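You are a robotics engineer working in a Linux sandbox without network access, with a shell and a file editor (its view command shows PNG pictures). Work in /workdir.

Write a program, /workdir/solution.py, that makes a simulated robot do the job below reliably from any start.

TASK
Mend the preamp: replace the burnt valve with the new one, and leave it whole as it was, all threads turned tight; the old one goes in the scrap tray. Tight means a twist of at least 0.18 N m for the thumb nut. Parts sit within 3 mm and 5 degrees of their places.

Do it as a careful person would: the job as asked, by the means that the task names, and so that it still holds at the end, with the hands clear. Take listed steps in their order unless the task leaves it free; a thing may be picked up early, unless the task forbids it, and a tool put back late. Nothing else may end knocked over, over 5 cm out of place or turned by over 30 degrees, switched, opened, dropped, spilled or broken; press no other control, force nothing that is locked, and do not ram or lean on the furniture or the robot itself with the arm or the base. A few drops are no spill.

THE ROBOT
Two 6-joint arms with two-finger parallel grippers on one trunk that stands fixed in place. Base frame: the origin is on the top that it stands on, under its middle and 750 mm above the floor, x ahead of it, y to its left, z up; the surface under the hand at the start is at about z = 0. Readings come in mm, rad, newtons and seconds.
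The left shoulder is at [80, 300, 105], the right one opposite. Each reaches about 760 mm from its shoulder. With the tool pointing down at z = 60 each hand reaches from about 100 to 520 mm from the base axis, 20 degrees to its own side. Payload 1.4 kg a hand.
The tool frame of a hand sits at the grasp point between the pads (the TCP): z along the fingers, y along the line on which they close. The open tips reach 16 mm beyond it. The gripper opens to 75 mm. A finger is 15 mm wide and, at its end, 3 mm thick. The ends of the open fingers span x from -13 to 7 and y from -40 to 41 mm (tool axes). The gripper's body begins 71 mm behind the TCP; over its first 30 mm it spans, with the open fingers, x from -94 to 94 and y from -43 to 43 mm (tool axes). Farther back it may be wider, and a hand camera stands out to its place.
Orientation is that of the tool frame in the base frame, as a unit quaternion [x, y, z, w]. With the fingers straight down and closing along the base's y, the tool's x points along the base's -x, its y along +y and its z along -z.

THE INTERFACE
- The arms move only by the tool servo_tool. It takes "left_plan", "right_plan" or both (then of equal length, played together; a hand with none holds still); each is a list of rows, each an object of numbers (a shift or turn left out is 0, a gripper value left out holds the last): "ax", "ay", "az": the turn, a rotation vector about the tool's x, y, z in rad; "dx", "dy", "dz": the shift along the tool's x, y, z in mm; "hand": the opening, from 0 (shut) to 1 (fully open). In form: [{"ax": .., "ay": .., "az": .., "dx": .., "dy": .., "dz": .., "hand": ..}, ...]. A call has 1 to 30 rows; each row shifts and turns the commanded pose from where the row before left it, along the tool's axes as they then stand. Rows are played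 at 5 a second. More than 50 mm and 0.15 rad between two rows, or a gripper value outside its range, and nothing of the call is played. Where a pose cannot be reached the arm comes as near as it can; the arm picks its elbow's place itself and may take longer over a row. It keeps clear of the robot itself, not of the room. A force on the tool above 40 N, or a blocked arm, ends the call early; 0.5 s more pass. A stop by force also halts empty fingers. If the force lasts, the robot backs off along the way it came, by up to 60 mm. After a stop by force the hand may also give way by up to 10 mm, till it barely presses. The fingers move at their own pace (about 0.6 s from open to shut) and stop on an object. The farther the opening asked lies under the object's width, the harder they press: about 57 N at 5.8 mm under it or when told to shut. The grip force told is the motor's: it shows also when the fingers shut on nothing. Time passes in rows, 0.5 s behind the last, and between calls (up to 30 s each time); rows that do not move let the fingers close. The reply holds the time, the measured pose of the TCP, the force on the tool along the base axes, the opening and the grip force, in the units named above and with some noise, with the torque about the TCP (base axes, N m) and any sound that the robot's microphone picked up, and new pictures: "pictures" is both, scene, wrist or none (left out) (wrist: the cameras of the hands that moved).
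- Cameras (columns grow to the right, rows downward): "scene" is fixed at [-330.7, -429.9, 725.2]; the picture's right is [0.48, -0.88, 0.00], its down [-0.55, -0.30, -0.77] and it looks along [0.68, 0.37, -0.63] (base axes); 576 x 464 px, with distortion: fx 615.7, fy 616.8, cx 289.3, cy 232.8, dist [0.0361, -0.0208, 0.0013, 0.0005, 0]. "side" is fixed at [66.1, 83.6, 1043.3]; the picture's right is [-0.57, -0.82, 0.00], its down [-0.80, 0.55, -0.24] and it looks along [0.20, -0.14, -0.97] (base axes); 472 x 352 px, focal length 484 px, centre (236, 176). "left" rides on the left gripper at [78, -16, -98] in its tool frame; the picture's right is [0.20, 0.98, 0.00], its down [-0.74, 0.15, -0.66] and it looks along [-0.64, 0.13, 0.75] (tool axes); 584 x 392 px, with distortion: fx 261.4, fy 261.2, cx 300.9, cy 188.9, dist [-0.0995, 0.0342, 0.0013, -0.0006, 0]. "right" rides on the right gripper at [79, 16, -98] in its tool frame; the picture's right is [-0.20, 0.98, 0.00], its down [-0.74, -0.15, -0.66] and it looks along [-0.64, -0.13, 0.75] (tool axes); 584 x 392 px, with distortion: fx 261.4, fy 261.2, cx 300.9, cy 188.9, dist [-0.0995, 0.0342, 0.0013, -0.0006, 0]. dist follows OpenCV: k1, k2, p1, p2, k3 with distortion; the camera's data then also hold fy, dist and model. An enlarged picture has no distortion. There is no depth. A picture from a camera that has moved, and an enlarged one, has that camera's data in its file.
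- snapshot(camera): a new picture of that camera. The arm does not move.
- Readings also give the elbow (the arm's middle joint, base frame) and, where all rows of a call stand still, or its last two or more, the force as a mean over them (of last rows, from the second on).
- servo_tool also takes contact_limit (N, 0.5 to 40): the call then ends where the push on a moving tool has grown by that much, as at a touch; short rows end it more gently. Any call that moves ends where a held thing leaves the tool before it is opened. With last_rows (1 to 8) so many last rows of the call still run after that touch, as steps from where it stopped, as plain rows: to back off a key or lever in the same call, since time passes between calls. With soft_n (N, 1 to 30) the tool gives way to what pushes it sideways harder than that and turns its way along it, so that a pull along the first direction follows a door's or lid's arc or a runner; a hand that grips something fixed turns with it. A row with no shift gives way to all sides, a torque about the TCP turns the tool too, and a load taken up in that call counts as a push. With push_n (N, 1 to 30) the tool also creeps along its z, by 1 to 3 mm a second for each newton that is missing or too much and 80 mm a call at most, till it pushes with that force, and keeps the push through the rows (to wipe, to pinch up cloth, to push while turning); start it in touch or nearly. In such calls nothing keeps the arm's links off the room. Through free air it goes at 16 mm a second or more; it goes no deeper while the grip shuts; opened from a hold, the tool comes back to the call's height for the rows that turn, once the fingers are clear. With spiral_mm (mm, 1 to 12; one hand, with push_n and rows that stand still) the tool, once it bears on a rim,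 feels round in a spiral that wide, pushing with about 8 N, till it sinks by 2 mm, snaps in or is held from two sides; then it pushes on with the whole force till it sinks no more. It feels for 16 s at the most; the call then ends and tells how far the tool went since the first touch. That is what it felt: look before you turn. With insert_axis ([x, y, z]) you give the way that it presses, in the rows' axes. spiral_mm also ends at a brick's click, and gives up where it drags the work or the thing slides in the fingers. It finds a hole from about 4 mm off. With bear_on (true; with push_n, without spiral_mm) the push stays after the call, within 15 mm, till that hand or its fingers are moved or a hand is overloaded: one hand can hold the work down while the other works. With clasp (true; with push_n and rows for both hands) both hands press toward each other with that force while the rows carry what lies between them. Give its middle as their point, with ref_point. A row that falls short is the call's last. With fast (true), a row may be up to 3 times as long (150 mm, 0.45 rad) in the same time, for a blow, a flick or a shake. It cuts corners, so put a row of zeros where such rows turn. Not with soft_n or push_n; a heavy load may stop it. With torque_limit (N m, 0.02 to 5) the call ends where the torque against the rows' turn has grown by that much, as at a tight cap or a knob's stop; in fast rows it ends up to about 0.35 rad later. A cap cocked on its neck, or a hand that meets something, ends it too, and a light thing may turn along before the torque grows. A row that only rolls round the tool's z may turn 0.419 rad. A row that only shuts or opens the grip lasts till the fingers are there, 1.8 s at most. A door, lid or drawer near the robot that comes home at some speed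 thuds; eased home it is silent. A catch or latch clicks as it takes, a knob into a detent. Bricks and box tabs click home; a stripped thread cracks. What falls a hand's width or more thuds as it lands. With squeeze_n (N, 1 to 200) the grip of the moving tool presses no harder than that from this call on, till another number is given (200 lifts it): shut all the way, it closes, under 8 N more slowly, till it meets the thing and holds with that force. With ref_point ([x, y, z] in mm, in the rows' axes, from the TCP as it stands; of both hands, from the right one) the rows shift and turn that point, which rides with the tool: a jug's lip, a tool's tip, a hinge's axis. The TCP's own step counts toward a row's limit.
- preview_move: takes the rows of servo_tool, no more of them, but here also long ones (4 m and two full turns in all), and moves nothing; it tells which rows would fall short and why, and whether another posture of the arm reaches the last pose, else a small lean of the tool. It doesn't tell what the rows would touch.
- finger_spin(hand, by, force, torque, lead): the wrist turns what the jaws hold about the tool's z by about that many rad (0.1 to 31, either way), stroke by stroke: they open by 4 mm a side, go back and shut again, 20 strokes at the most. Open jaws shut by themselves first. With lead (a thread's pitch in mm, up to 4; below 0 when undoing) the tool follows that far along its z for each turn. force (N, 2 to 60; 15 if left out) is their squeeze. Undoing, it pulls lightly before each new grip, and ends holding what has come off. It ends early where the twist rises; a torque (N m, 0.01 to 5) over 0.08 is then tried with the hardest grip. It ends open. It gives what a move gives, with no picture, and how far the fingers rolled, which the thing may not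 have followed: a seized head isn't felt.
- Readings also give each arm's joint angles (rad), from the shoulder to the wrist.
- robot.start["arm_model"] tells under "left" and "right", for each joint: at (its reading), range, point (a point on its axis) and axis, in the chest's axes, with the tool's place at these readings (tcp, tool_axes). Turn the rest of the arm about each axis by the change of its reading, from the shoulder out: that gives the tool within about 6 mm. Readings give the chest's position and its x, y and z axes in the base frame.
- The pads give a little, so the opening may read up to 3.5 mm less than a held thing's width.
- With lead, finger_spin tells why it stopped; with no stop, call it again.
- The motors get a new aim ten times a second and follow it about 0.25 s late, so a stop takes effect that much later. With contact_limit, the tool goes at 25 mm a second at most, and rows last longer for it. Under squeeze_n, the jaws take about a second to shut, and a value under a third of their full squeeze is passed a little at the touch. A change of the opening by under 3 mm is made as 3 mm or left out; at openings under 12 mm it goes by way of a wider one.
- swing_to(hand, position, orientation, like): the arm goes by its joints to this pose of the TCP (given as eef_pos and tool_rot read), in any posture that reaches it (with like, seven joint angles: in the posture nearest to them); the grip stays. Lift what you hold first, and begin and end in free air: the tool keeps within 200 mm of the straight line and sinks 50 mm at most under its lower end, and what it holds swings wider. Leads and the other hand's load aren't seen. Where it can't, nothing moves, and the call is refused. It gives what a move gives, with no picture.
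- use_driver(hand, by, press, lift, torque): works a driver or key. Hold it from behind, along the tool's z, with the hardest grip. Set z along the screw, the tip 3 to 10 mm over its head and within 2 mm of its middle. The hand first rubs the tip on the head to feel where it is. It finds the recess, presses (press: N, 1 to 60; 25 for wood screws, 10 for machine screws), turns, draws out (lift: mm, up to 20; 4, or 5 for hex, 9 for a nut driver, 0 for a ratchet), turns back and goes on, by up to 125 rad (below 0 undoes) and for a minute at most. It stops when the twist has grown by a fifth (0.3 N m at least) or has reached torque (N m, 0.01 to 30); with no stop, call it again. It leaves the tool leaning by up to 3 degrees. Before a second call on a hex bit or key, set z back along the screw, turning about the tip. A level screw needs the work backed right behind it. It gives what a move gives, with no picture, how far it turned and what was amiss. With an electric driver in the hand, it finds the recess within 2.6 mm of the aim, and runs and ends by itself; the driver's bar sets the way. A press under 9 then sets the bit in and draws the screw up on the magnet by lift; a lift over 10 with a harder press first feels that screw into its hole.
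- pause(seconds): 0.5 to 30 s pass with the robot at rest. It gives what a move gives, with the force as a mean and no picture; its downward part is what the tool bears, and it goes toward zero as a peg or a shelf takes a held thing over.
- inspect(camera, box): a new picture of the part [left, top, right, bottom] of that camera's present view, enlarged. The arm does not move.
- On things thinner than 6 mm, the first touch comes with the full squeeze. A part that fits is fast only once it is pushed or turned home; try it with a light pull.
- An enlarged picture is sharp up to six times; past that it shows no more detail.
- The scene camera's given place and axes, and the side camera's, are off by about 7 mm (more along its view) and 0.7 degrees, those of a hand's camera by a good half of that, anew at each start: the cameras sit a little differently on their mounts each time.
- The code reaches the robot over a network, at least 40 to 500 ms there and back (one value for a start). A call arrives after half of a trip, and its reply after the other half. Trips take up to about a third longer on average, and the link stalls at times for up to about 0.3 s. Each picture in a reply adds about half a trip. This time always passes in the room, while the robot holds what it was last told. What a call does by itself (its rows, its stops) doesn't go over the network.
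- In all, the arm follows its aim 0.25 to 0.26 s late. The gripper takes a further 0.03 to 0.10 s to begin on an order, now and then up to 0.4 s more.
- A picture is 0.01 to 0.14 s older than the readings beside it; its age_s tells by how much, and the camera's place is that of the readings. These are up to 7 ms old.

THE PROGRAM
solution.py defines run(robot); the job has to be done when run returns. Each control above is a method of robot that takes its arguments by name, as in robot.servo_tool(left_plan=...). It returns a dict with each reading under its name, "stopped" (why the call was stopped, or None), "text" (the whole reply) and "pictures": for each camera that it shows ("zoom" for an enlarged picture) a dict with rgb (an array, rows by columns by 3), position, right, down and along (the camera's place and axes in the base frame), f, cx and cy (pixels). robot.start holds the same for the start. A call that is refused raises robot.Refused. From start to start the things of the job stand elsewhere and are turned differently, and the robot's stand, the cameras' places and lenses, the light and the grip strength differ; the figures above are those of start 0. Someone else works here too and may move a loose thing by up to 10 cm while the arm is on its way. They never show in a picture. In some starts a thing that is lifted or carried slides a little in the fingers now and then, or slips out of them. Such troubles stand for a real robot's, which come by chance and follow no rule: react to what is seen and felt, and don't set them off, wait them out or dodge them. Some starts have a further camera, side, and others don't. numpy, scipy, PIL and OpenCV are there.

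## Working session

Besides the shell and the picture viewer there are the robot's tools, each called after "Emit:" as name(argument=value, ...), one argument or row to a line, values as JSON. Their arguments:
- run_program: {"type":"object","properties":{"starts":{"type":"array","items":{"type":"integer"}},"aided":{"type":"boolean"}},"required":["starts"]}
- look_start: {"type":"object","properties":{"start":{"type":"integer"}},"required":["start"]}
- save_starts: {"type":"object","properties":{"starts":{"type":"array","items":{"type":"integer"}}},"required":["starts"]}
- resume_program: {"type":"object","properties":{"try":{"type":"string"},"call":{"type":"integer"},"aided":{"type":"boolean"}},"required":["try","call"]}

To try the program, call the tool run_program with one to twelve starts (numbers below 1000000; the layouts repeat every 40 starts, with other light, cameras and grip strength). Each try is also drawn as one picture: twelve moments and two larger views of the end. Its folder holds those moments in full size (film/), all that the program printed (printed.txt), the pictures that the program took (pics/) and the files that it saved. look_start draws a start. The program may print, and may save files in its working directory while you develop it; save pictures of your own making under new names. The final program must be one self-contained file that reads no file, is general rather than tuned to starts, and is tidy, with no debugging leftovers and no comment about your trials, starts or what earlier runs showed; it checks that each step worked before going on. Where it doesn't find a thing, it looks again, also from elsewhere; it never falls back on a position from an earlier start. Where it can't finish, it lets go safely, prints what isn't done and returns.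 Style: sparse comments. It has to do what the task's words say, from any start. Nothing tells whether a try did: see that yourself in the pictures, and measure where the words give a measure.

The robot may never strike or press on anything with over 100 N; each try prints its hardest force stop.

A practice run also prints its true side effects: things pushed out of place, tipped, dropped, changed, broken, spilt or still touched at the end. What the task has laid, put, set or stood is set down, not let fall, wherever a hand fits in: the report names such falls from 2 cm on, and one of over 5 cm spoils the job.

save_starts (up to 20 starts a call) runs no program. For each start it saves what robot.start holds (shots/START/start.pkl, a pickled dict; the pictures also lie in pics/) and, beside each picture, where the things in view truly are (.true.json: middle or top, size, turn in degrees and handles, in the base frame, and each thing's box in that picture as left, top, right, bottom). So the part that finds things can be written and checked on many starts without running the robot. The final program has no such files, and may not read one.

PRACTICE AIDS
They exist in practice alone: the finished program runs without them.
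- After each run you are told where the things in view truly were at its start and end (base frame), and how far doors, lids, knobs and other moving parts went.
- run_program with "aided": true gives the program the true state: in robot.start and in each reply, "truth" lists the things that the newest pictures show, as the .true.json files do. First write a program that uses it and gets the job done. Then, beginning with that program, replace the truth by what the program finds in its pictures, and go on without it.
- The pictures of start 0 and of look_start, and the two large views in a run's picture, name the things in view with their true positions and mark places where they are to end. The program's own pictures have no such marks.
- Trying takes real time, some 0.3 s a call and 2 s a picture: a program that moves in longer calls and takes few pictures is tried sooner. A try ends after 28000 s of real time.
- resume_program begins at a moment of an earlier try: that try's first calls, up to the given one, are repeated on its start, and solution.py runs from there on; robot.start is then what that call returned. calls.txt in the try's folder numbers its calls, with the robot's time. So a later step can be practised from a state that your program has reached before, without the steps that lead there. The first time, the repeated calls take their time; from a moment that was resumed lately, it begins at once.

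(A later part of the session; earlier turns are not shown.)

```bash
cd /workdir && ls && wc -l src/* && cat src/v0.py
```

```text
ana1.py
cal2.py
cal_fing.py
cal_pre.py
dv.py
fing.pkl
kin.py
mont.py
pics
pre.pkl
runs
shots
solution.py
src
start0
summ.py
tr.py
v
viewlog.py
  209 src/a0.py
   34 src/dbg.py
   80 src/devlib.py
   39 src/e1.py
  306 src/v0.py
  668 total
import cv2
import numpy as np
from scipy.ndimage import gaussian_filter1d
from scipy.spatial.transform import Rotation

rad = np.radians
X, Y, Z = np.eye(3)


# ---------------------------------------------------------------- poses

def pose(p=(0, 0, 0), turn=(0, 0, 0)):
    T = np.eye(4)
    T[:3, :3] = cv2.Rodrigues(np.array(turn, float))[0]
    T[:3, 3] = p
    return T


def inv(T):
    out = np.eye(4)
    out[:3, :3] = T[:3, :3].T
    out[:3, 3] = -T[:3, :3].T @ T[:3, 3]
    return out


def apply(T, P):
    return np.asarray(P, float) @ T[:3, :3].T + T[:3, 3]


def turn_of(T):
    return Rotation.from_matrix(T[:3, :3]).as_rotvec()


def yaw_of(T):
    return np.arctan2(T[1, 0], T[0, 0])


def wrap(a, period=2 * np.pi):
    return (a + period / 2) % period - period / 2


def unit(v):
    return v / np.maximum(np.linalg.norm(v, axis=-1, keepdims=True), 1e-9)


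def norm(v):
    return float(np.linalg.norm(v))


def frame(axes, p):
    T = np.eye(4)
    T[:3, :3] = Rotation.from_matrix(np.column_stack(axes)).as_matrix()
    T[:3, 3] = p
    return T


# ---------------------------------------------------------------- pictures

class Picture:
    def __init__(self, data):
        self.rgb = data['rgb'].astype(np.float32)
        self.size = np.array(self.rgb.shape[1::-1])
        self.f = np.array([data['f'], data.get('fy', data['f'])])
        self.c = np.array([data['cx'], data['cy']]) - 0.5
        self.dist = np.array(data.get('dist', np.zeros(5)), float)
        self.stated = frame([data['right'], data['down'], data['along']], data['position'])
        self.hidden = np.zeros(self.rgb.shape[:2], np.uint8)

    def project(self, P):
        z = np.maximum(P[..., 2], 1.0)
        x, y = np.clip(P[..., 0] / z, -3, 3), np.clip(P[..., 1] / z, -3, 3)
        k1, k2, p1, p2 = self.dist[:4]
        r = x * x + y * y
        k = 1 + k1 * r + k2 * r * r
        u = x * k + 2 * p1 * x * y + p2 * (r + 2 * x * x)
        v = y * k + p1 * (r + 2 * y * y) + 2 * p2 * x * y
        return np.stack([u, v], -1) * self.f + self.c

    def rays(self, uv):
        K = np.array([[self.f[0], 0, self.c[0]], [0, self.f[1], self.c[1]], [0, 0, 1]])
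        xy = cv2.undistortPoints(np.array(uv, float).reshape(-1, 1, 2), K, self.dist).reshape(-1, 2)
        return np.column_stack([xy, np.ones(len(xy))])

    def shows(self, uv, border=2):
        inside = ((uv >= border) & (uv <= self.size - 1 - border)).all(-1)
        ij = np.clip(np.rint(uv), 0, self.size - 1).astype(int)
        return inside & (self.hidden[ij[..., 1], ij[..., 0]] == 0)

    def sample(self, uv, image=None):
        image = self.rgb if image is None else image
        flat = uv.reshape(-1, 2).astype(np.float32)
        padded = np.pad(flat, ((0, -len(flat) % 256 or 256), (0, 0))).reshape(-1, 256, 2)
        out = cv2.remap(image, padded, None, cv2.INTER_LINEAR, borderMode=cv2.BORDER_REPLICATE)
        return out.reshape(-1, *image.shape[2:])[:len(flat)].reshape(*uv.shape[:-1], *image.shape[2:])

    def hide(self, P, margin=3):
        hull = cv2.convexHull(np.rint(self.project(P)).astype(np.int32))
        cv2.fillConvexPoly(self.hidden, hull, 1)
        cv2.polylines(self.hidden, [hull], True, 1, 2 * margin)


# ---------------------------------------------------------------- outlines
# An outline is an array with a row for each edge point: the point, the edge's direction,
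# a point on its inner side, and the colour by which that side exceeds the other (zero: any).

ANY = (0, 0, 0)
DARK = (-0.4, -0.4, -0.2)
LIGHT = (0.7, 0.2, 0.1)
BRASS = (0.9, 0.2, -1.0)


def edge(P, D, inner, colour):
    return np.hstack(np.broadcast_arrays(P, D, np.array(inner, float), np.array(colour, float)))


def line(a, b, inner, colour, step=4.0, n=None):
    a, b = np.array(a, float), np.array(b, float)
    n = n or max(2, int(norm(b - a) / step))
    return edge(a + (b - a) * ((np.arange(n) + 0.5) / n)[:, None], unit(b - a), inner, colour)


class Box:
    def __init__(self, low, high, colour, r=0.0, creases=True, foot=True):
        self.low, self.high = np.array(low, float), np.array(high, float)
        self.colour, self.r, self.creases, self.foot = colour, r, creases, foot

    def outline(self, eye):
        mid, half = (self.low + self.high) / 2, (self.high - self.low) / 2 - self.r
        parts = []
        for k in range(3):
            i, j = (k + 1) % 3, (k + 2) % 3
            for si, sj in ((1, 1), (1, -1), (-1, 1), (-1, -1)):
                ni, nj, along = si * np.eye(3)[i], sj * np.eye(3)[j], np.eye(3)[k]
                if not self.foot and (ni + nj)[2] < 0:
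                    continue
                core = mid + ni * half[i] + nj * half[j]
                a, b = (eye - core) @ ni, (eye - core) @ nj
                if (a > self.r) != (b > self.r):
                    side = unit(ni * abs(b) + nj * abs(a))
                    core, colour = core + self.r * side, self.colour
                elif a > self.r and self.creases and min(a, b) > 0.12 * max(a, b):
                    core, colour = core + self.r * unit(ni + nj), ANY
                else:
                    continue
                reach = along * (half[k] - 1)
                parts.append(line(core - reach, core + reach, mid, colour))
        return np.vstack(parts) if parts else np.zeros((0, 12))

    def span(self, P, V):
        V = np.where(np.abs(V) < 1e-9, 1e-9, V)
        a, b = (self.low + 0.2 - P) / V, (self.high - 0.2 - P) / V
        return np.minimum(a, b).max(-1), np.maximum(a, b).min(-1)


class Cylinder:
    def __init__(self, x, y, r, z0, z1, colour, top=True, foot=True, sides=True):
        self.at, self.r, self.z0, self.z1 = np.array([x, y, 0.0]), r, z0, z1
        self.colour, self.top, self.foot, self.sides = colour, top, foot, sides

    def outline(self, eye):
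        to_eye = (eye - self.at)[:2]
        facing = np.arctan2(to_eye[1], to_eye[0])
        limb = np.arccos(min(1.0, self.r / max(norm(to_eye), 1e-6)))
        mid = self.at + Z * (self.z0 + self.z1) / 2
        a = np.linspace(-np.pi, np.pi, max(12, int(self.r * 3)), endpoint=False)
        out = np.column_stack([np.cos(a), np.sin(a), 0 * a])
        ring, tangent = self.at + self.r * out, np.cross(Z, out)
        near = np.abs(wrap(a - facing)) < limb
        parts = [np.zeros((0, 12))]
        for z, wanted, seen in ((self.z1, self.top, eye[2] > self.z1), (self.z0, self.foot, eye[2] < self.z0)):
            if wanted:
                rim = near != seen
                parts.append(edge(ring[rim] + Z * z, tangent[rim], mid, self.colour))
                if seen:
                    parts.append(edge(ring[near] + Z * z, tangent[near], mid, ANY))
        if self.sides and limb > 0.5:
            for b in (facing - limb, facing + limb):
                p = self.at + self.r * np.array([np.cos(b), np.sin(b), 0])
                parts.append(line(p + Z * self.z0, p + Z * self.z1, mid, self.colour, 2.5))
        return np.vstack(parts)

    def span(self, P, V):
        p, v = (P - self.at)[..., :2], V[..., :2]
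        a = np.maximum((v * v).sum(-1), 1e-12)
        b = (p * v).sum(-1) / a
        disc = b * b - ((p * p).sum(-1) - (self.r - 0.2) ** 2) / a
        root = np.sqrt(np.maximum(disc, 0))
        vz = np.where(np.abs(V[..., 2]) < 1e-9, 1e-9, V[..., 2])
        lo, hi = (self.z0 + 0.2 - P[..., 2]) / vz, (self.z1 - 0.2 - P[..., 2]) / vz
        return np.maximum(-b - root, np.minimum(lo, hi)), np.minimum(-b + root, np.maximum(lo, hi))


def blocked(P, eye, solids):
    V = eye - P
    out = np.zeros(P.shape[:-1], bool)
    for solid in solids:
        enter, leave = solid.span(P, V)
        out |= (enter < leave) & (leave > 0.004) & (enter < 1)
    return out


def shape(solids, screens=()):
    """The outline of these solids as a function of the eye's place."""
    def outline(eye):
        parts = []
        for solid in solids:
            rows = solid.outline(eye)
            others = [s for s in list(solids) + list(screens) if s is not solid]
            parts.append(rows[~blocked(rows[:, :3], eye, others)])
        return np.vstack(parts)
    return outline


def in_picture(pic, rows, T):
    """The rows that the picture shows, with their pixels and outward normals."""
    P = apply(T, rows[:, :3])
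    uv = pic.project(P)
    along = unit(pic.project(P + 0.5 * rows[:, 3:6] @ T[:3, :3].T) - uv)
    normal = along[:, ::-1] * (1, -1)
    inward = pic.project(P + 0.5 * unit(apply(T, rows[:, 6:9]) - P)) - uv
    normal *= -np.sign((inward * normal).sum(1) + 1e-12)[:, None]
    keep = (P[:, 2] > 15) & pic.shows(uv)
    return rows[keep], uv[keep], normal[keep]


def response(slope, colour):
    signed = -(slope * colour).sum(-1)
    return np.where((colour != 0).any(-1), signed, np.linalg.norm(slope, axis=-1) * 0.58)


def seek_edges(pic, rows, uv, normal, reach):
    """For each edge point, how far along its normal the picture has that edge, and how clearly."""
    s = np.arange(-reach - 3, reach + 3.01, 0.5)
    across = normal[:, ::-1] * (1, -1)
    grid = uv[:, None] + normal[:, None] * s[:, None]
    profile = sum(pic.sample(grid + k * across[:, None]) for k in (-1.2, 0, 1.2)) / 3
    slope = 2 * gaussian_filter1d(profile, 1.6, axis=1, order=1)
    strength = response(slope, rows[:, None, 9:])
    peak = (strength >= np.roll(strength, 1, 1)) & (strength > np.roll(strength, -1, 1)) & (np.abs(s) <= reach)
    merit = np.where(peak, np.sqrt(np.maximum(strength, 0)) * np.exp(-0.6 * (s / reach) ** 2), 0)
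    k, i = np.clip(merit.argmax(1), 1, len(s) - 2), np.arange(len(uv))
    a, b, c = strength[i, k - 1], strength[i, k], strength[i, k + 1]
    offset = s[k] + 0.25 * np.clip((a - c) / np.minimum(a - 2 * b + c, -1e-6), -1, 1)
    return offset, np.where(merit[i, k] > 0, np.clip((b - 1.5) / 6, 0, 1), 0)


class Fit:
    def __init__(self, T, share, count, spread=None):
        self.T, self.share, self.count, self.spread = T, share, count, spread


def fit(pics, outline, T0, mm, deg, pivot=(0, 0, 0), reaches=(6, 4, 3, 2, 2), start=None):
    """Pose of a thing in the camera's frame. It is expected within mm and deg (about the pivot) of T0."""
    stiff = 1 / np.r_[np.broadcast_to(mm, 3), np.broadcast_to(rad(deg), 3)] ** 2
    base, back = T0 @ pose(pivot), pose(-np.array(pivot, float))
    place = lambda x: base @ pose(x[:3], x[3:]) @ back
    x = np.zeros(6)
    if start is not None:
        moved = inv(base) @ start @ inv(back)
        x = np.r_[moved[:3, 3], turn_of(moved)]
    steps = np.diag([0.05] * 3 + [5e-4] * 3)
    for reach in reaches:
        T = place(x)
        model = outline(inv(T)[:3, 3])
        J, miss, weight = [], [], []
        for pic in pics:
            rows, uv, normal = in_picture(pic, model, T)
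            if len(rows):
                offset, clear = seek_edges(pic, rows, uv, normal, reach)
                J.append(np.column_stack([((pic.project(apply(place(x + d), rows[:, :3])) - uv) * normal).sum(1)
                                          / d.sum() for d in steps]))
                miss.append(offset)
                weight.append(clear)
        if sum(map(len, miss)) < 8:
            return Fit(T, 0.0, 0)
        J, miss, weight = np.vstack(J), np.concatenate(miss), np.concatenate(weight)
        dx = np.zeros(6)
        for width in np.geomspace(reach, max(0.4, reach / 5), 6):
            w = weight / (1 + ((miss - J @ dx) / width) ** 2) ** 2
            H = J.T @ (J * w[:, None]) + np.diag(stiff)
            dx = np.linalg.solve(H, J.T @ (w * miss) - stiff * x)
        x = x + dx
    good = (weight > 0.15) & (np.abs(miss - J @ dx) < 1.0)
    return Fit(place(x), good.mean(), int(good.sum()), np.sqrt(np.diag(np.linalg.inv(H))))


def shifted(pic, outline, T, reach, best=3):
    """Turns of the view, up to reach pixels, that lay the outline on the picture's edges."""
    rows, uv, normal = in_picture(pic, outline(inv(T)[:3, 3]), T)
    if len(rows) < 8:
        return [T]
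    pick = slice(None, None, len(rows) // 250 + 1)
    rows, uv, normal = rows[pick], uv[pick], normal[pick]
    soft = cv2.GaussianBlur(np.sqrt(pic.rgb), (0, 0), 1.6)
    s = np.arange(-reach, reach + 1, 2.0)
    grid = np.stack(np.meshgrid(s, s), -1)[:, :, None] + uv
    slope = pic.sample(grid + 1.5 * normal, soft) - pic.sample(grid - 1.5 * normal, soft)
    score = (np.clip(response(slope, rows[:, 9:]), -0.5, 1.2) * pic.shows(grid)).mean(-1).astype(np.float32)
    peaks = np.argwhere(score == cv2.dilate(score, np.ones((5, 5))))
    peaks = sorted(peaks, key=lambda ij: -score[tuple(ij)])[:best]
    centre = uv.mean(0)
    out = []
    for i, j in peaks:
        a, b = unit(pic.rays([centre, centre + (s[j], s[i])]))
        out.append(pose(turn=np.cross(a, b)) @ T)
    return out
```

```bash
cd /workdir && cat src/a0.py src/dbg.py src/e1.py
```

```text
# ---------------------------------------------------------------- the arms

# A finger's outline in the tool frame, with the jaws shut; the left hand is the mirror image.
FINGERS = np.array([
    [[5.6, -23.7, -69.9], [7.0, -22.2, -49.8], [7.3, -6.7, -13.2], [7.2, -2.1, 13.0],
     [6.5, 0.1, 14.7], [-5.9, 0.5, 13.1], [-45.0, -1.5, -30.4]],
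    [[6.3, 25.7, -62.1], [6.6, 25.5, -54.9], [6.6, 7.9, -12.9], [6.4, 3.2, 13.6],
     [6.0, 0.6, 16.5], [-8.6, 0.0, 10.3], [-45.0, 2.2, -30.3]]])
RAILS = np.array([[[6.6, -11.5, -64.6], [6.6, -5.5, -64.6]], [[-0.7, 6.0, -71.2], [-0.5, 24.0, -71.3]]])
MOUNTS = {'right': pose([78.6, 16.3, -98.3], rad([-29.51, -36.24, 96.81])),
          'left': pose([78.6, -16.3, -98.7], rad([-34.34, -27.98, 74.72]))}
OPEN = 75.0
TIP = 15.0
STICTION = rad([0.4, 0.8, 0.8, 0.5, 0.5, 0.6])
LAG = rad([0.28, 0.6, 0.62, 0.4, 0.38, 0.45])
SHAKE = (1.5, -1.35, 1.2, -1.05, 0.95, -0.85, 0.75, -0.65, 0.55, -0.45, 0.3, 0)


class Trouble(Exception):
    pass


def hand_pose(p, yaw, lean=0.0, toward=None):
    """Fingers down at p, the camera looking along yaw; the fingers lean toward that bearing."""
    toward = yaw if toward is None else toward
    return pose(p, lean * np.array([np.sin(toward), -np.cos(toward), 0])) @ pose(turn=Z * yaw) @ pose(turn=Y * np.pi)


def blend(A, B, share):
    out = A @ pose(turn=turn_of(inv(A) @ B) * share)
    out[:3, 3] = A[:3, 3] + (B[:3, 3] - A[:3, 3]) * share
    return out


class Arm:
    def __init__(self, robot, side, readings):
        self.robot, self.side, self.readings = robot, side, readings
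        model, chest = robot.start['arm_model'][side], np.array(robot.start['chest position'])
        self.used = [i for i, axis in enumerate(model['axis']) if norm(axis) > 0.5]
        self.zero = np.array(model['at'])[self.used]
        self.low, self.high = (np.array(model['range'])[self.used] + rad([1.2, -1.2])).T
        self.points = np.array(model['point'])[self.used] + chest
        self.axes = unit(np.array(model['axis'])[self.used])
        self.home = frame(model['tool_axes'], np.array(model['tcp']) + chest)
        self.mirror = np.array([1, 1 if side == 'right' else -1, 1])
        self.mount = MOUNTS[side]
        self.offset = np.zeros(6)
        self.aim = self.q

    def read(self, name):
        return np.array(self.readings[f'{self.side}_{name}'])

    q = property(lambda self: self.read('joint angles')[self.used])
    width = property(lambda self: float(self.read('width')))
    tool = property(lambda self: self.forward(self.q + self.offset))
    camera = property(lambda self: self.tool @ self.mount)

    def chain(self, q):
        T, points, axes = np.eye(4), [], []
        for point, axis, angle in zip(self.points, self.axes, q - self.zero):
            points.append(apply(T, point))
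            axes.append(T[:3, :3] @ axis)
            T = T @ pose(point, axis * angle) @ pose(-point)
        return T @ self.home, np.array(points), np.array(axes)

    def forward(self, q):
        return self.chain(q)[0]

    def solve(self, T, near=None, point=(0, 0, 0)):
        """Motor angles for the true pose T. At a joint's end the point keeps its place and the tool leans."""
        q = np.clip(self.aim if near is None else near, self.low, self.high)
        for _ in range(40):
            now, points, axes = self.chain(q + self.offset)
            p = apply(now, point)
            miss = np.r_[apply(T, point) - p, 25 * turn_of(T @ inv(now))]
            J = np.vstack([np.cross(axes, p - points).T, 25 * axes.T])
            free = np.ones(6, bool)
            for _ in range(3):
                step = np.linalg.solve((J * free).T @ (J * free) + 2 * np.eye(6), (J * free).T @ miss)
                free &= ~(((q <= self.low) & (step < 0)) | ((q >= self.high) & (step > 0)))
            before, q = q, np.clip(q + step * min(1, 0.35 / (np.abs(step).max() + 1e-12)), self.low, self.high)
            if np.abs(q - before).max() < 2e-5:
                break
        return q

    def shortfall(self, T):
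        """How far the arm stays from T: degrees of lean, and as many again for each mm."""
        off = inv(T) @ self.forward(self.solve(T, self.zero) + self.offset)
        return np.degrees(norm(turn_of(off))) + norm(off[:3, 3])

    def call(self, name, **options):
        reply = getattr(self.robot, name)(**options)
        self.readings.update({k: v for k, v in reply.items() if k.startswith(('left_', 'right_'))})
        return reply

    def play(self, aims, opening=None, **options):
        """Lead the motors' aim through these joint angles; returns the last reply."""
        rows, T = [], self.forward(self.aim)
        for q in aims:
            goal = self.forward(q)
            whole = inv(T) @ goal
            n = int(max(norm(whole[:3, 3]) / 45, norm(turn_of(whole)) / 0.14)) + 1
            for k in range(n):
                step = inv(T) @ blend(T, goal, 1 / (n - k))
                rows.append(dict(zip(('dx', 'dy', 'dz', 'ax', 'ay', 'az'),
                                     np.r_[step[:3, 3], turn_of(step)].tolist())))
                T = T @ step
        if opening is not None:
            rows[0]['hand'] = float(np.clip(opening / OPEN, 0, 1))
        self.aim = aims[-1]
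        for k in range(0, len(rows), 30):
            reply = self.call('servo_tool', **{f'{self.side}_plan': rows[k:k + 30]}, **options)
            reply['short'] = 'out of reach' in reply['text']
            if reply['stopped'] or reply['short']:
                self.aim = self.q
                break
        if {'push_n', 'soft_n'} & set(options):
            self.aim = self.q
        return reply

    def route(self, poses, step=25.0, point=(0, 0, 0)):
        """Joint angles along straight lines through these true poses."""
        q, T, out = self.q, self.tool, []
        for goal in poses:
            whole = inv(T) @ goal
            n = int(max(norm(whole[:3, 3]) / step, norm(turn_of(whole)) / min(0.13, step / 100))) + 1
            for k in range(1, n + 1):
                q = self.solve(blend(T, goal, k / n), q, point)
                out.append(q)
            T = goal
        return out

    def led(self, path):
        """The aims that make the motors follow this path despite their friction."""
        out, before, lead = [], self.q, np.clip((self.aim - self.q) / LAG, -1, 1)
        for q in path:
            lead = np.clip(lead + (q - before) / rad(0.1), -1, 1)
            out.append(np.clip(q + lead * LAG, self.low - rad(0.9), self.high + rad(0.9)))
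            before = q
        return out

    def move(self, *poses, step=25.0, point=(0, 0, 0), **options):
        return self.play(self.led(self.route(poses, step, point)), **options)

    def settle(self, T, within=0.8, tries=4, point=(0, 0, 0)):
        """Shake the joints down on to T; returns the distance that is left."""
        goal = self.solve(T, point=point)
        for k in range(tries):
            scale = 1.0 if k == 0 else 0.9
            self.play([np.clip(goal + STICTION * a * scale * (1, 1, -1, 1, 1, 1), self.low - rad(0.9),
                               self.high + rad(0.9)) for a in SHAKE])
            miss = norm(apply(self.tool, point) - apply(self.forward(goal + self.offset), point))
            if miss < within:
                break
            self.aim = self.aim + (0.9 if miss > 2 else 0.5) * (self.q - goal)
        return miss

    def grip(self, opening, squeeze=None):
        options = {} if squeeze is None else {'squeeze_n': squeeze}
        return self.play([self.aim] * 4, opening, **options)

    def fingers(self):
        return (FINGERS + np.array([-1, 1])[:, None, None] * Y * self.width / 2) * self.mirror

    def picture(self, box=None, mask=True):
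        if box is None:
            reply = self.robot.snapshot(camera=self.side)
        else:
            reply = self.robot.inspect(camera=self.side, box=[int(v) for v in box])
        pic = Picture(next(iter(reply['pictures'].values())))
        if mask:
            seen = inv(self.mount)
            for finger in self.fingers():
                inner = finger[4, 1]
                pic.hide(apply(seen, np.vstack([finger[2:], [7, inner, -13]])))
                pic.hide(apply(seen, np.vstack([finger[[0, 1, 2, 6]], [[7, inner, -13], [7, inner, -70],
                                                [-45, inner, -70], [6, finger[0, 1], -72]]])))
            pic.hide(apply(seen, np.array([[7, -62, -64], [7, 40, -64], [0, 62, -70], [25, 62, -100],
                                           [25, -62, -100]]) * self.mirror))
        return pic

    def find_camera(self):
        """Measure how the camera sits on its mount from the outline of the open fingers."""
        parts = [line(a, b, a - 20 * Z, DARK, 1.2) for a, b in RAILS * self.mirror]
        for finger in self.fingers():
            parts += [line(a, b, finger.mean(0), DARK, 2.2) for a, b in zip(finger, finger[1:])]
        rows = np.vstack(parts)
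        pic, stated = self.picture(mask=False), inv(MOUNTS[self.side])
        starts = []
        for depth in (-7, 0, 7):
            for T in shifted(pic, lambda eye: rows, pose(Z * depth) @ stated, 20, 2):
                starts.append(pose(apply(T, (0, 0, -25)) - apply(stated, (0, 0, -25))) @ stated)
        best = max((fit([pic], lambda eye: rows, stated, 12, 0.8, MOUNTS[self.side][:3, 3],
                        (10, 8, 6, 4, 3, 2, 2), T) for T in starts), key=lambda f: f.count)
        self.mount = inv(best.T)
        return best.share

    def level(self, seen, height=0.0):
        """Correct the joints' offsets by a thing that stands upright; returns where it stands."""
        loose = np.array([1.0, 1.0, 1.0, 2.0, 1.5, 1.0])
        for _ in range(3):
            T, points, axes = self.chain(self.q + self.offset)
            thing = T @ self.mount @ seen
            miss = np.r_[np.cross(thing[:3, 2], Z)[:2], height - thing[2, 3]]
            J = np.vstack([axes[:, :2].T, np.cross(axes, thing[:3, 3] - points)[:, 2]]) * loose
            self.offset = self.offset + loose * (np.linalg.pinv(J) @ miss)
        return self.camera @ seen


# ---- development only
import pickle
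np.set_printoptions(precision=2,suppress=True,linewidth=220)
LOG=[]
def log(*a):
    with open('log.txt','a') as f: print(*a,file=f)
def dump(): pickle.dump(LOG,open('log.pkl','wb'))
_call=Arm.call
NCALL=[0]
def _dcall(self,name,**kw):
    r=_call(self,name,**kw);NCALL[0]+=1
    if 'truth' in r: self.readings['truth']=r['truth']
    extra=[l for l in r['text'].split('\n') if not l.startswith(('left_','right_','t:','chest','left joints','right joints'))]
    o={k:(len(v) if k.endswith('plan') else v) for k,v in kw.items()}
    if self.side+'_width' in r: log(' ',NCALL[0],name[:6],o,'t',r['t'],'tool',self.tool[:3,3],'F',self.read('contact_force'),'T',self.read('ft_torque'),'w',self.width,self.read('finger_force'),r['stopped'] or '',extra or '')
    return r
Arm.call=_dcall
_pic=Arm.picture
TAG=['']
def _dpic(self,box=None,mask=True):
    p=_pic(self,box,mask);NCALL[0]+=1
    d={k:v for k,v in p.__dict__.items()};d['rgb']=p.rgb.astype(np.uint8)
    LOG.append(dict(tag=TAG[0],pic=d,side=self.side,q=self.q,offset=self.offset.copy(),mount=self.mount,tool=self.tool,width=self.width,call=NCALL[0],truth=self.readings.get('truth')))
    p.entry=LOG[-1]
    return p
Arm.picture=_dpic
def zoom_box(arm,P,half,base):
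    uv=base.project(apply(inv(arm.camera),P));c=np.clip(uv,(half*1.49,half),base.size-(half*1.49,half))
    return np.r_[c-(half*1.49,half),c+(half*1.49,half)]
def tru(arm,names=('thumb nut','valve cage','valve','burnt valve','preamp','valve holder','scrap tray')):
    r=arm.robot.snapshot(camera='side');NCALL[0]+=1
    log('  TRUTH',[(t['name'],t['centre'],t['yaw'],t['tilt']) for t in r.get('truth',[]) if t['name'] in names])

BODY=[Box((-130,-75,2),(130,75,36),LIGHT,2.7,creases=False,foot=False),Box((62.4,-4.7,30),(120,59.9,87.8),DARK,6,creases=False,foot=False),Cylinder(91,-42.2,12,36,76.5,ANY,foot=False,sides=False)]
CAGE=Box((-114.9,-27.8,35.9),(34.9,27.8,114),DARK)
NUTS=[Cylinder(x,0,13.2,119.2,129.1,BRASS) for x in (-101,21)]
def fix(arm,W,solids,wide=False,screens=()):
    pic=arm.picture();out=shape(solids,screens);T0=inv(arm.camera)@W
    f=max((fit([pic],out,T0,10,4,pivot=inv(T0)[:3,3],reaches=(8,6,4,3,2,2),start=T) for T in shifted(pic,out,T0,40 if wide else 12,4 if wide else 2)),key=lambda f:f.count)
    W2=arm.level(f.T);pic.entry['T']=f.T
    log('fix',arm.side,TAG[0],'%.2f'%f.share,f.count,'W',W2[:3,3],np.degrees(yaw_of(W2)),'tool in W',(inv(W2)@arm.tool)[:3,3],'z',np.degrees((inv(W2)@arm.tool)[:2,2]),'off',np.degrees(arm.offset))
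    return W2,pic
def run(robot):
  try:
    rd=dict(robot.start);R=Arm(robot,'right',rd);L=Arm(robot,'left',rd)
    t=[t for t in robot.start['truth'] if t['name']=='preamp'][0];W=pose(t['centre'][:2]+[0],Z*rad(t['yaw']))
    log(R.find_camera(),L.find_camera(),R.mount[:3,3],L.mount[:3,3])
    R.move(pose(Z*30)@R.tool,hand_pose((260,-300,165),0),hand_pose((200,-200,168),rad(20)))
    ALL=BODY+[CAGE]+NUTS
    W,_=fix(R,W,ALL,True)
    L.move(pose(Z*30)@L.tool,hand_pose((250,200,165),rad(-40)),hand_pose((200,30,90),rad(-70),rad(35)))
    WL,lp=fix(L,W,ALL,True)
    def watch(tag,P=(21,0,125),half=35):
        TAG[0]=tag;L.picture(zoom_box(L,apply(WL,P),half,lp))
    watch('before')
    R.move(W@hand_pose((21,0,155),rad(90)),opening=42)
    W,_=fix(R,W,ALL)
    log('settle',R.settle(W@hand_pose((21,0,150),rad(90))))
    W,_=fix(R,W,ALL)
    R.move(W@hand_pose((21,0,133),rad(90)),step=4)
    W,_=fix(R,W,ALL)
    log('settle',R.settle(W@hand_pose((21,0,133),rad(90))))
    W,_=fix(R,W,ALL)
    watch('at')
    for k in range(6):
        r=R.call('finger_spin',hand='right',by=-6.28,force=30,lead=-1.0,torque=0.6);R.aim=R.q
        log('roll',np.degrees(R.q));tru(R,('thumb nut','preamp'));watch('spin%d'%k)
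        if R.read('finger_force')>5:break
    TAG[0]='held';R.picture()
    R.move(pose(Z*15)@R.tool,step=4);watch('up');R.picture();R.picture((220,110,380,217))
  finally: dump()
```

```bash
cd /workdir && cat dv.py viewlog.py mont.py tr.py; ls runs runs/007_start8
```

```text
import pickle,glob,sys
exec(open('/workdir/src/v0.py').read())
from mont import mont
np.set_printoptions(precision=2,suppress=True,linewidth=170)
def toolpose(rd,side):
    T=np.eye(4);T[:3,:3]=Rotation.from_quat(rd[side+'_tool_rot']).as_matrix();T[:3,3]=rd[side+'_eef_pos'];return T
def draw(pic,outline,T,sc=2,im=None,gamma=0.7):
    if im is None:
        im=cv2.resize(((pic.rgb[:,:,::-1]/255)**gamma*255).astype(np.uint8),None,fx=sc,fy=sc,interpolation=cv2.INTER_CUBIC)
    rows,uv,n=in_picture(pic,outline(inv(T)[:3,3]),T)
    if len(rows)==0: return im
    o,c=seek_edges(pic,rows,uv,n,2)
    for p,a,b in zip(uv,o,c):
        q=((p+0.5)*sc-0.5)*16
        cv2.circle(im,(int(q[0]),int(q[1])),16,(0,255,0) if abs(a)<1 and b>0.15 else (0,0,255),-1,cv2.LINE_AA,4)
    return im
def logs(pat): return pickle.load(open(glob.glob(f'/workdir/runs/{pat}/log.pkl')[0],'rb'))
NOM={'right':pose([78.6,16.3,-98.3],rad([-29.51,-36.24,96.81])),'left':pose([78.6,-16.3,-98.7],rad([-34.34,-27.98,74.72]))}
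_V,_G=pickle.load(open('/workdir/fing.pkl','rb'))
def mount(side,s):
    x=[g[2] for g in _G if g[:2]==(side,s)][0];return NOM[side]@pose(x[:3],x[3:])
def hide_hand(pic,M,w,side):
    m=np.array([1,1 if side=='right' else -1,1])
    for a,sg in((_V[:7],-1),(_V[7:14],1)):
        for idx in ((2,3,4,5,6),(0,1,2,6)):
            pic.hide(apply(inv(M),(np.vstack([a[list(idx)]]+([[[7,0,-70],[-45,0,-70],[6,sg*25,-72]]] if 0 in idx else [[[7,0,-13]]]))+sg*Y*w/2)*m))
    pic.hide(apply(inv(M),np.array([[7,-62,-64],[7,0,-64],[0,62,-70],[25,62,-100],[25,-62,-100]])*m))
def truth_pose(tr,name='preamp'):
    t=[t for t in tr if t['name']==name][0];return pose(t['centre'][:2]+[0],Z*rad(t['yaw']))
def bundle(views,make,p,sig,reaches=(4,3,2,2),pose_sig=(5,2),verbose=True):
    """views: [pics,T]; make(p)->solids,screens"""
    p=np.array(p,float);p0=p.copy();sig=np.array(sig,float);n=len(p)
    for reach in reaches:
        H=np.diag(1/sig**2);g=-(p-p0)/sig**2;keep=[];allr=[]
        for v in views:
            T=v[1];eye=inv(T)[:3,3];sol,scr=make(p)
            base=[s.outline(eye) for s in sol]
            vis=np.concatenate([~blocked(b[:,:3],eye,[o for o in list(sol)+list(scr) if o is not s]) for b,s in zip(base,sol)])
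            rows=np.vstack(base);dP=[]
            for k in range(n):
                for h in (1e-3,-1e-3):
                    pp=p.copy();pp[k]+=h;r2=np.vstack([s.outline(eye) for s in make(pp)[0]])
                    if r2.shape==rows.shape:dP.append((r2[:,:3]-rows[:,:3])/h);break
                else:dP.append(0*rows[:,:3])
            JJ=[];oo=[];cc=[]
            for pic in v[0]:
                r,uv,nn=in_picture(pic,np.c_[rows,np.arange(len(rows))][vis],T);idx=r[:,12].astype(int);r=r[:,:12]
                if len(r)==0:continue
                o,c=seek_edges(pic,r,uv,nn,reach)
                J=[((pic.project(apply(T,r[:,:3]+0.01*d[idx]))-uv)*nn).sum(1)/0.01 for d in dP]
                J+=[((pic.project(apply(T@pose(d[:3],d[3:]),r[:,:3]))-uv)*nn).sum(1)/d.sum() for d in np.diag([.01]*3+[1e-4]*3)]
                JJ.append(np.array(J).T);oo.append(o);cc.append(c)
            J=np.vstack(JJ);o=np.concatenate(oo);c=np.concatenate(cc)
            w=c/(1+(o/(reach/3))**2)**2;allr.append(o[c>.3])
            A=J.T@(J*w[:,None]);b=J.T@(w*o)
            Ai=np.linalg.inv(A[n:,n:]+np.diag(1/np.r_[[pose_sig[0]]*3,[rad(pose_sig[1])]*3]**2))
            H+=A[:n,:n]-A[:n,n:]@Ai@A[n:,:n];g+=b[:n]-A[:n,n:]@Ai@b[n:];keep.append((Ai,A[n:,:n],b[n:]))
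        d=np.linalg.solve(H,g);p+=d
        for v,(Ai,B,b) in zip(views,keep):
            x=Ai@(b-B@d);v[1]=v[1]@pose(x[:3],x[3:])
    if verbose:print('mad',np.median(np.abs(np.concatenate(allr))),'\n',p,'\n',np.sqrt(np.diag(np.linalg.inv(H)))*0.3)
    return p
def onplane(pic,T,uv,z):
    C=inv(T);d=pic.rays(uv)@C[:3,:3].T;return C[:3,3]+d*((z-C[2,3])/d[:,2])[:,None]
import sys,pickle,glob
from mont import *
L=pickle.load(open(glob.glob(f'runs/{sys.argv[1]}*/log.pkl')[0],'rb'))
sel=sys.argv[3:] 
ims=[]
for i,e in enumerate(L):
    if sel and e['tag'] not in sel and str(i) not in sel and str(i-len(L)) not in sel: continue
    im=((e['pic']['rgb'][:,:,::-1]/255)**0.75*255).astype(np.uint8).copy(); cv2.putText(im,f"{i} {e['tag']}",(5,20),0,.7,(0,255,255),2); ims.append(im)
cv2.imwrite('v/a.png',mont(ims,int(sys.argv[2])))
print(len(L),len(ims))
import pickle,cv2,numpy as np,sys
def mont(ims,cols):
    h=max(i.shape[0] for i in ims); w=max(i.shape[1] for i in ims)
    rows=(len(ims)+cols-1)//cols
    M=np.zeros((rows*h,cols*w,3),np.uint8)
    for k,i in enumerate(ims):
        M[k//cols*h:k//cols*h+i.shape[0],k%cols*w:k%cols*w+i.shape[1]]=i
    return M
if __name__=='__main__':
  for b in range(0,40,10):
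    ims=[]
    for s in range(b,b+10):
        st=pickle.load(open(f'shots/{s}/start.pkl','rb'))
        im=st['pictures']['scene']['rgb'][:,:,::-1].copy()
        cv2.putText(im,str(s),(5,25),0,1,(0,255,255),2)
        ims.append(im)
    cv2.imwrite(f'v/scene{b}.png',mont(ims,4))
import json,pickle
import numpy as np
def truth(s):
    T={}
    for c in ['scene','side','left','right']:
        try: d=json.load(open(f'/workdir/shots/{s}/pics/000_{c}.true.json'))
        except: continue
        for t in d['things']:
            if 'centre' in t: T[(t['name'],tuple(t['centre']))]=t
    return list(T.values())
if __name__=='__main__':
  for s in range(40):
    T=truth(s)
    st=pickle.load(open(f'shots/{s}/start.pkl','rb'))
    g=lambda n:[ (int(t['centre'][0]),int(t['centre'][1]),int(t['yaw'])) for t in T if t['name']==n]
    print(s,len(st['pictures']),'pre',g('preamp'),'burnt',g('burnt valve'),'v',g('valve'),'tray',g('scrap tray'), 'R',np.round(st['right_eef_pos']),'L',np.round(st['left_eef_pos']), sorted(set(t['name'] for t in T if 'plug' not in t['name'] and 'lead' not in t['name'])-{'preamp','burnt valve','valve','scrap tray','thumb nut','valve cage','valve holder'}))
runs:
003_start0
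004_start0
005_start1
005_start2
005_start8
005_start9
006_start1
006_start8
007_start8

runs/007_start8:
calls.txt
film
film.png
log.pkl
log.txt
pics
printed.txt
solution.py
```

```bash
cd /workdir && python3 viewlog.py 007 3 before at spin0 spin1 spin2 spin3 spin4 spin5 held up; cat runs/007_start8/log.txt | cut -c1-260; cat runs/007_start8/calls.txt | cut -c1-200 | tail -50
```

```text
20 16
0.925 0.925 [ 78.31  16.13 -96.4 ] [ 77.38 -14.13 -95.58]
  3 servo_ {'right_plan': 13} t 3.8 tool [ 200.22 -200.65  167.05] F [ 0.2 -0.5 -0.4] T [0.02 0.   0.01] w 74.9 0.0  
fix right  0.96 295 W [ 281.4  -149.52   -0.  ] -86.41401397222431 tool in W [ 38.27 -79.55 166.83] z [-2.54  1.2 ] off [ 0.   -0.15 -0.07 -1.83 -1.56  0.  ]
  5 servo_ {'left_plan': 18} t 8.4 tool [199.02  30.32  89.71] F [1.4 0.6 1.6] T [0.03 0.   0.03] w 74.9 0.1  
fix left  0.82 232 W [ 268.47 -159.64   -0.  ] -90.80564756271 tool in W [-188.1   -73.55   88.77] z [30.92 10.98] off [ 0.    0.1   0.15 -0.22 -0.54  0.16]
  8 servo_ {'right_plan': 4} t 10.2 tool [ 281.75 -170.98  154.79] F [-2.5 -0.8 -1.1] T [0.03 0.   0.02] w 42.0 0.1  
fix right before 0.91 352 W [ 283.06 -151.4     0.  ] -86.64027444635244 tool in W [ 19.06  -1.43 154.18] z [ 0.13 -0.14] off [ 0.   -0.1  -0.02 -2.12 -1.55  0.  ]
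  10 servo_ {'right_plan': 12} t 13.4 tool [ 283.65 -172.3   149.23] F [-0.4  0.  -0.1] T [0.01 0.   0.02] w 42.0 0.1  
  11 servo_ {'right_plan': 12} t 16.4 tool [ 284.97 -172.32  150.07] F [-0.3 -0.1  0.6] T [ 0.   -0.03 -0.02] w 42.0 0.1  
settle 0.6843224547523545
fix right before 0.89 342 W [ 282.77 -151.31    0.  ] -86.41856317601723 tool in W [ 21.29   1.38 149.58] z [ 0.21 -0.01] off [ 0.   -0.05  0.02 -2.25 -1.43  0.  ]
  13 servo_ {'right_plan': 5} t 18.2 tool [ 283.05 -171.97  133.88] F [ 0.2 -0.4 -0.9] T [ 0.   -0.05  0.01] w 42.0 0.1  
fix right before 0.91 327 W [ 282.27 -150.76    0.  ] -86.32378246735487 tool in W [ 21.52  -0.73 134.11] z [-0.01 -0.19] off [ 0.   -0.08 -0.01 -2.17 -1.35  0.  ]
  15 servo_ {'right_plan': 12} t 21.4 tool [ 283.96 -171.44  133.16] F [-1.  -0.3  0.2] T [-0.01  0.02  0.03] w 42.0 0.0  
settle 0.47106755977158377
fix right before 0.90 320 W [ 282.55 -151.17   -0.  ] -86.4921722907299 tool in W [ 20.04   0.03 132.92] z [-0.03 -0.12] off [ 0.   -0.04  0.03 -2.19 -1.46  0.  ]
  18 finger {'hand': 'right', 'by': -6.28, 'force': 30, 'lead': -1.0, 'torque': 0.6} t 76.5 tool [ 283.95 -172.34  132.98] F [ 1.   0.1 -0.3] T [-0.02  0.01 -0.02] w 74.6 0.1  ['fingers rolled: -6.283', 'strokes: 4']
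roll [24.81  4.13 98.38 78.5  90.7  26.59]
  TRUTH [('preamp', [275.0, -154.0, 64.0], -88.0, 0), ('thumb nut', [272.0, -53.0, 121.0], -88.0, 0), ('thumb nut', [276.0, -175.0, 122.0], -94.0, 0)]
  21 finger {'hand': 'right', 'by': -6.28, 'force': 30, 'lead': -1.0, 'torque': 0.6} t 122.8 tool [ 284.63 -171.54  135.34] F [-0.2  0.4 -0.2] T [0.01 0.   0.01] w 61.2 0.0  ['fingers rolled: -6.283', 'strokes: 4']
roll [24.81  3.38 98.49 78.38 91.39 30.19]
  TRUTH [('preamp', [275.0, -154.0, 64.0], -88.0, 0), ('thumb nut', [272.0, -53.0, 121.0], -88.0, 0), ('thumb nut', [275.0, -175.0, 123.0], -99.0, 0)]
  24 finger {'hand': 'right', 'by': -6.28, 'force': 30, 'lead': -1.0, 'torque': 0.6} t 211.0 tool [ 288.11 -172.37  130.24] F [-0.3  0.4  0.6] T [ 0.03 -0.02 -0.01] w 74.6 0.2  ['fingers rolled: -6.213', 'strokes: 5']
roll [  37.87   -6.3   109.21   78.72   90.53 -106.8 ]
  TRUTH [('preamp', [275.0, -154.0, 64.0], -88.0, 0), ('thumb nut', [272.0, -53.0, 121.0], -88.0, 0), ('thumb nut', [276.0, -175.0, 124.0], -107.0, 0)]
  27 finger {'hand': 'right', 'by': -6.28, 'force': 30, 'lead': -1.0, 'torque': 0.6} t 274.9 tool [ 285.74 -170.64  130.57] F [ 0.6  0.3 -0.7] T [ 0.04 -0.02  0.  ] w 74.9 0.1  ['fingers rolled: -6.109', 'strokes: 3']
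roll [ 38.9   -5.79 108.69  77.29  90.53 -93.68]
  TRUTH [('preamp', [275.0, -154.0, 64.0], -88.0, 0), ('thumb nut', [272.0, -53.0, 121.0], -88.0, 0), ('thumb nut', [276.0, -175.0, 125.0], -124.0, 0)]
  30 finger {'hand': 'right', 'by': -6.28, 'force': 30, 'lead': -1.0, 'torque': 0.6} t 344.7 tool [ 289.58 -167.45  133.41] F [0.6 0.7 0.2] T [ 0.03 -0.02  0.02] w 74.9 0.0  ['fingers rolled: -6.283', 'strokes: 3']
roll [ 39.3   -6.7  109.09  74.89  91.1  -89.38]
  TRUTH [('preamp', [275.0, -154.0, 64.0], -88.0, 0), ('thumb nut', [272.0, -53.0, 121.0], -88.0, 0), ('thumb nut', [275.0, -175.0, 126.0], -127.0, 0)]
  33 finger {'hand': 'right', 'by': -6.28, 'force': 30, 'lead': -1.0, 'torque': 0.6} t 403.9 tool [ 285.81 -170.88  135.43] F [-1.   0.1 -0.1] T [ 0.04 -0.01 -0.01] w 74.9 0.1  ['fingers rolled: -6.283', 'strokes: 3']
roll [ 39.3   -7.51 109.32  75.29  91.21 -86.69]
  TRUTH [('preamp', [275.0, -154.0, 64.0], -88.0, 0), ('thumb nut', [272.0, -53.0, 121.0], -88.0, 0), ('thumb nut', [275.0, -175.0, 127.0], -130.0, 0)]
  37 servo_ {'right_plan': 4} t 405.7 tool [ 286.09 -169.99  149.47] F [-0.9 -1.1 -1.8] T [ 0.02 -0.03 -0.01] w 74.9 0.1  
1 0.1 s snapshot
2 0.4 s snapshot
3 3.8 s servo_tool
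4 3.9 s snapshot
5 8.4 s servo_tool
6 8.4 s snapshot
7 8.8 s inspect
8 10.2 s servo_tool
9 10.3 s snapshot
10 13.4 s servo_tool
11 16.4 s servo_tool
12 16.5 s snapshot
13 18.2 s servo_tool
14 18.2 s snapshot
15 21.4 s servo_tool
16 21.4 s snapshot
17 21.7 s inspect
18 76.5 s finger_spin
19 76.6 s snapshot
20 76.7 s inspect
21 122.8 s finger_spin
22 122.9 s snapshot
23 123.0 s inspect
24 211.0 s finger_spin
25 211.0 s snapshot
26 211.2 s inspect
27 274.9 s finger_spin
28 275.0 s snapshot
29 275.1 s inspect
30 344.7 s finger_spin
31 344.8 s snapshot
32 344.9 s inspect
33 403.9 s finger_spin
34 404.0 s snapshot
35 404.1 s inspect
36 404.2 s snapshot
37 405.7 s servo_tool
38 405.8 s inspect
39 405.9 s snapshot
40 406.0 s inspect
```

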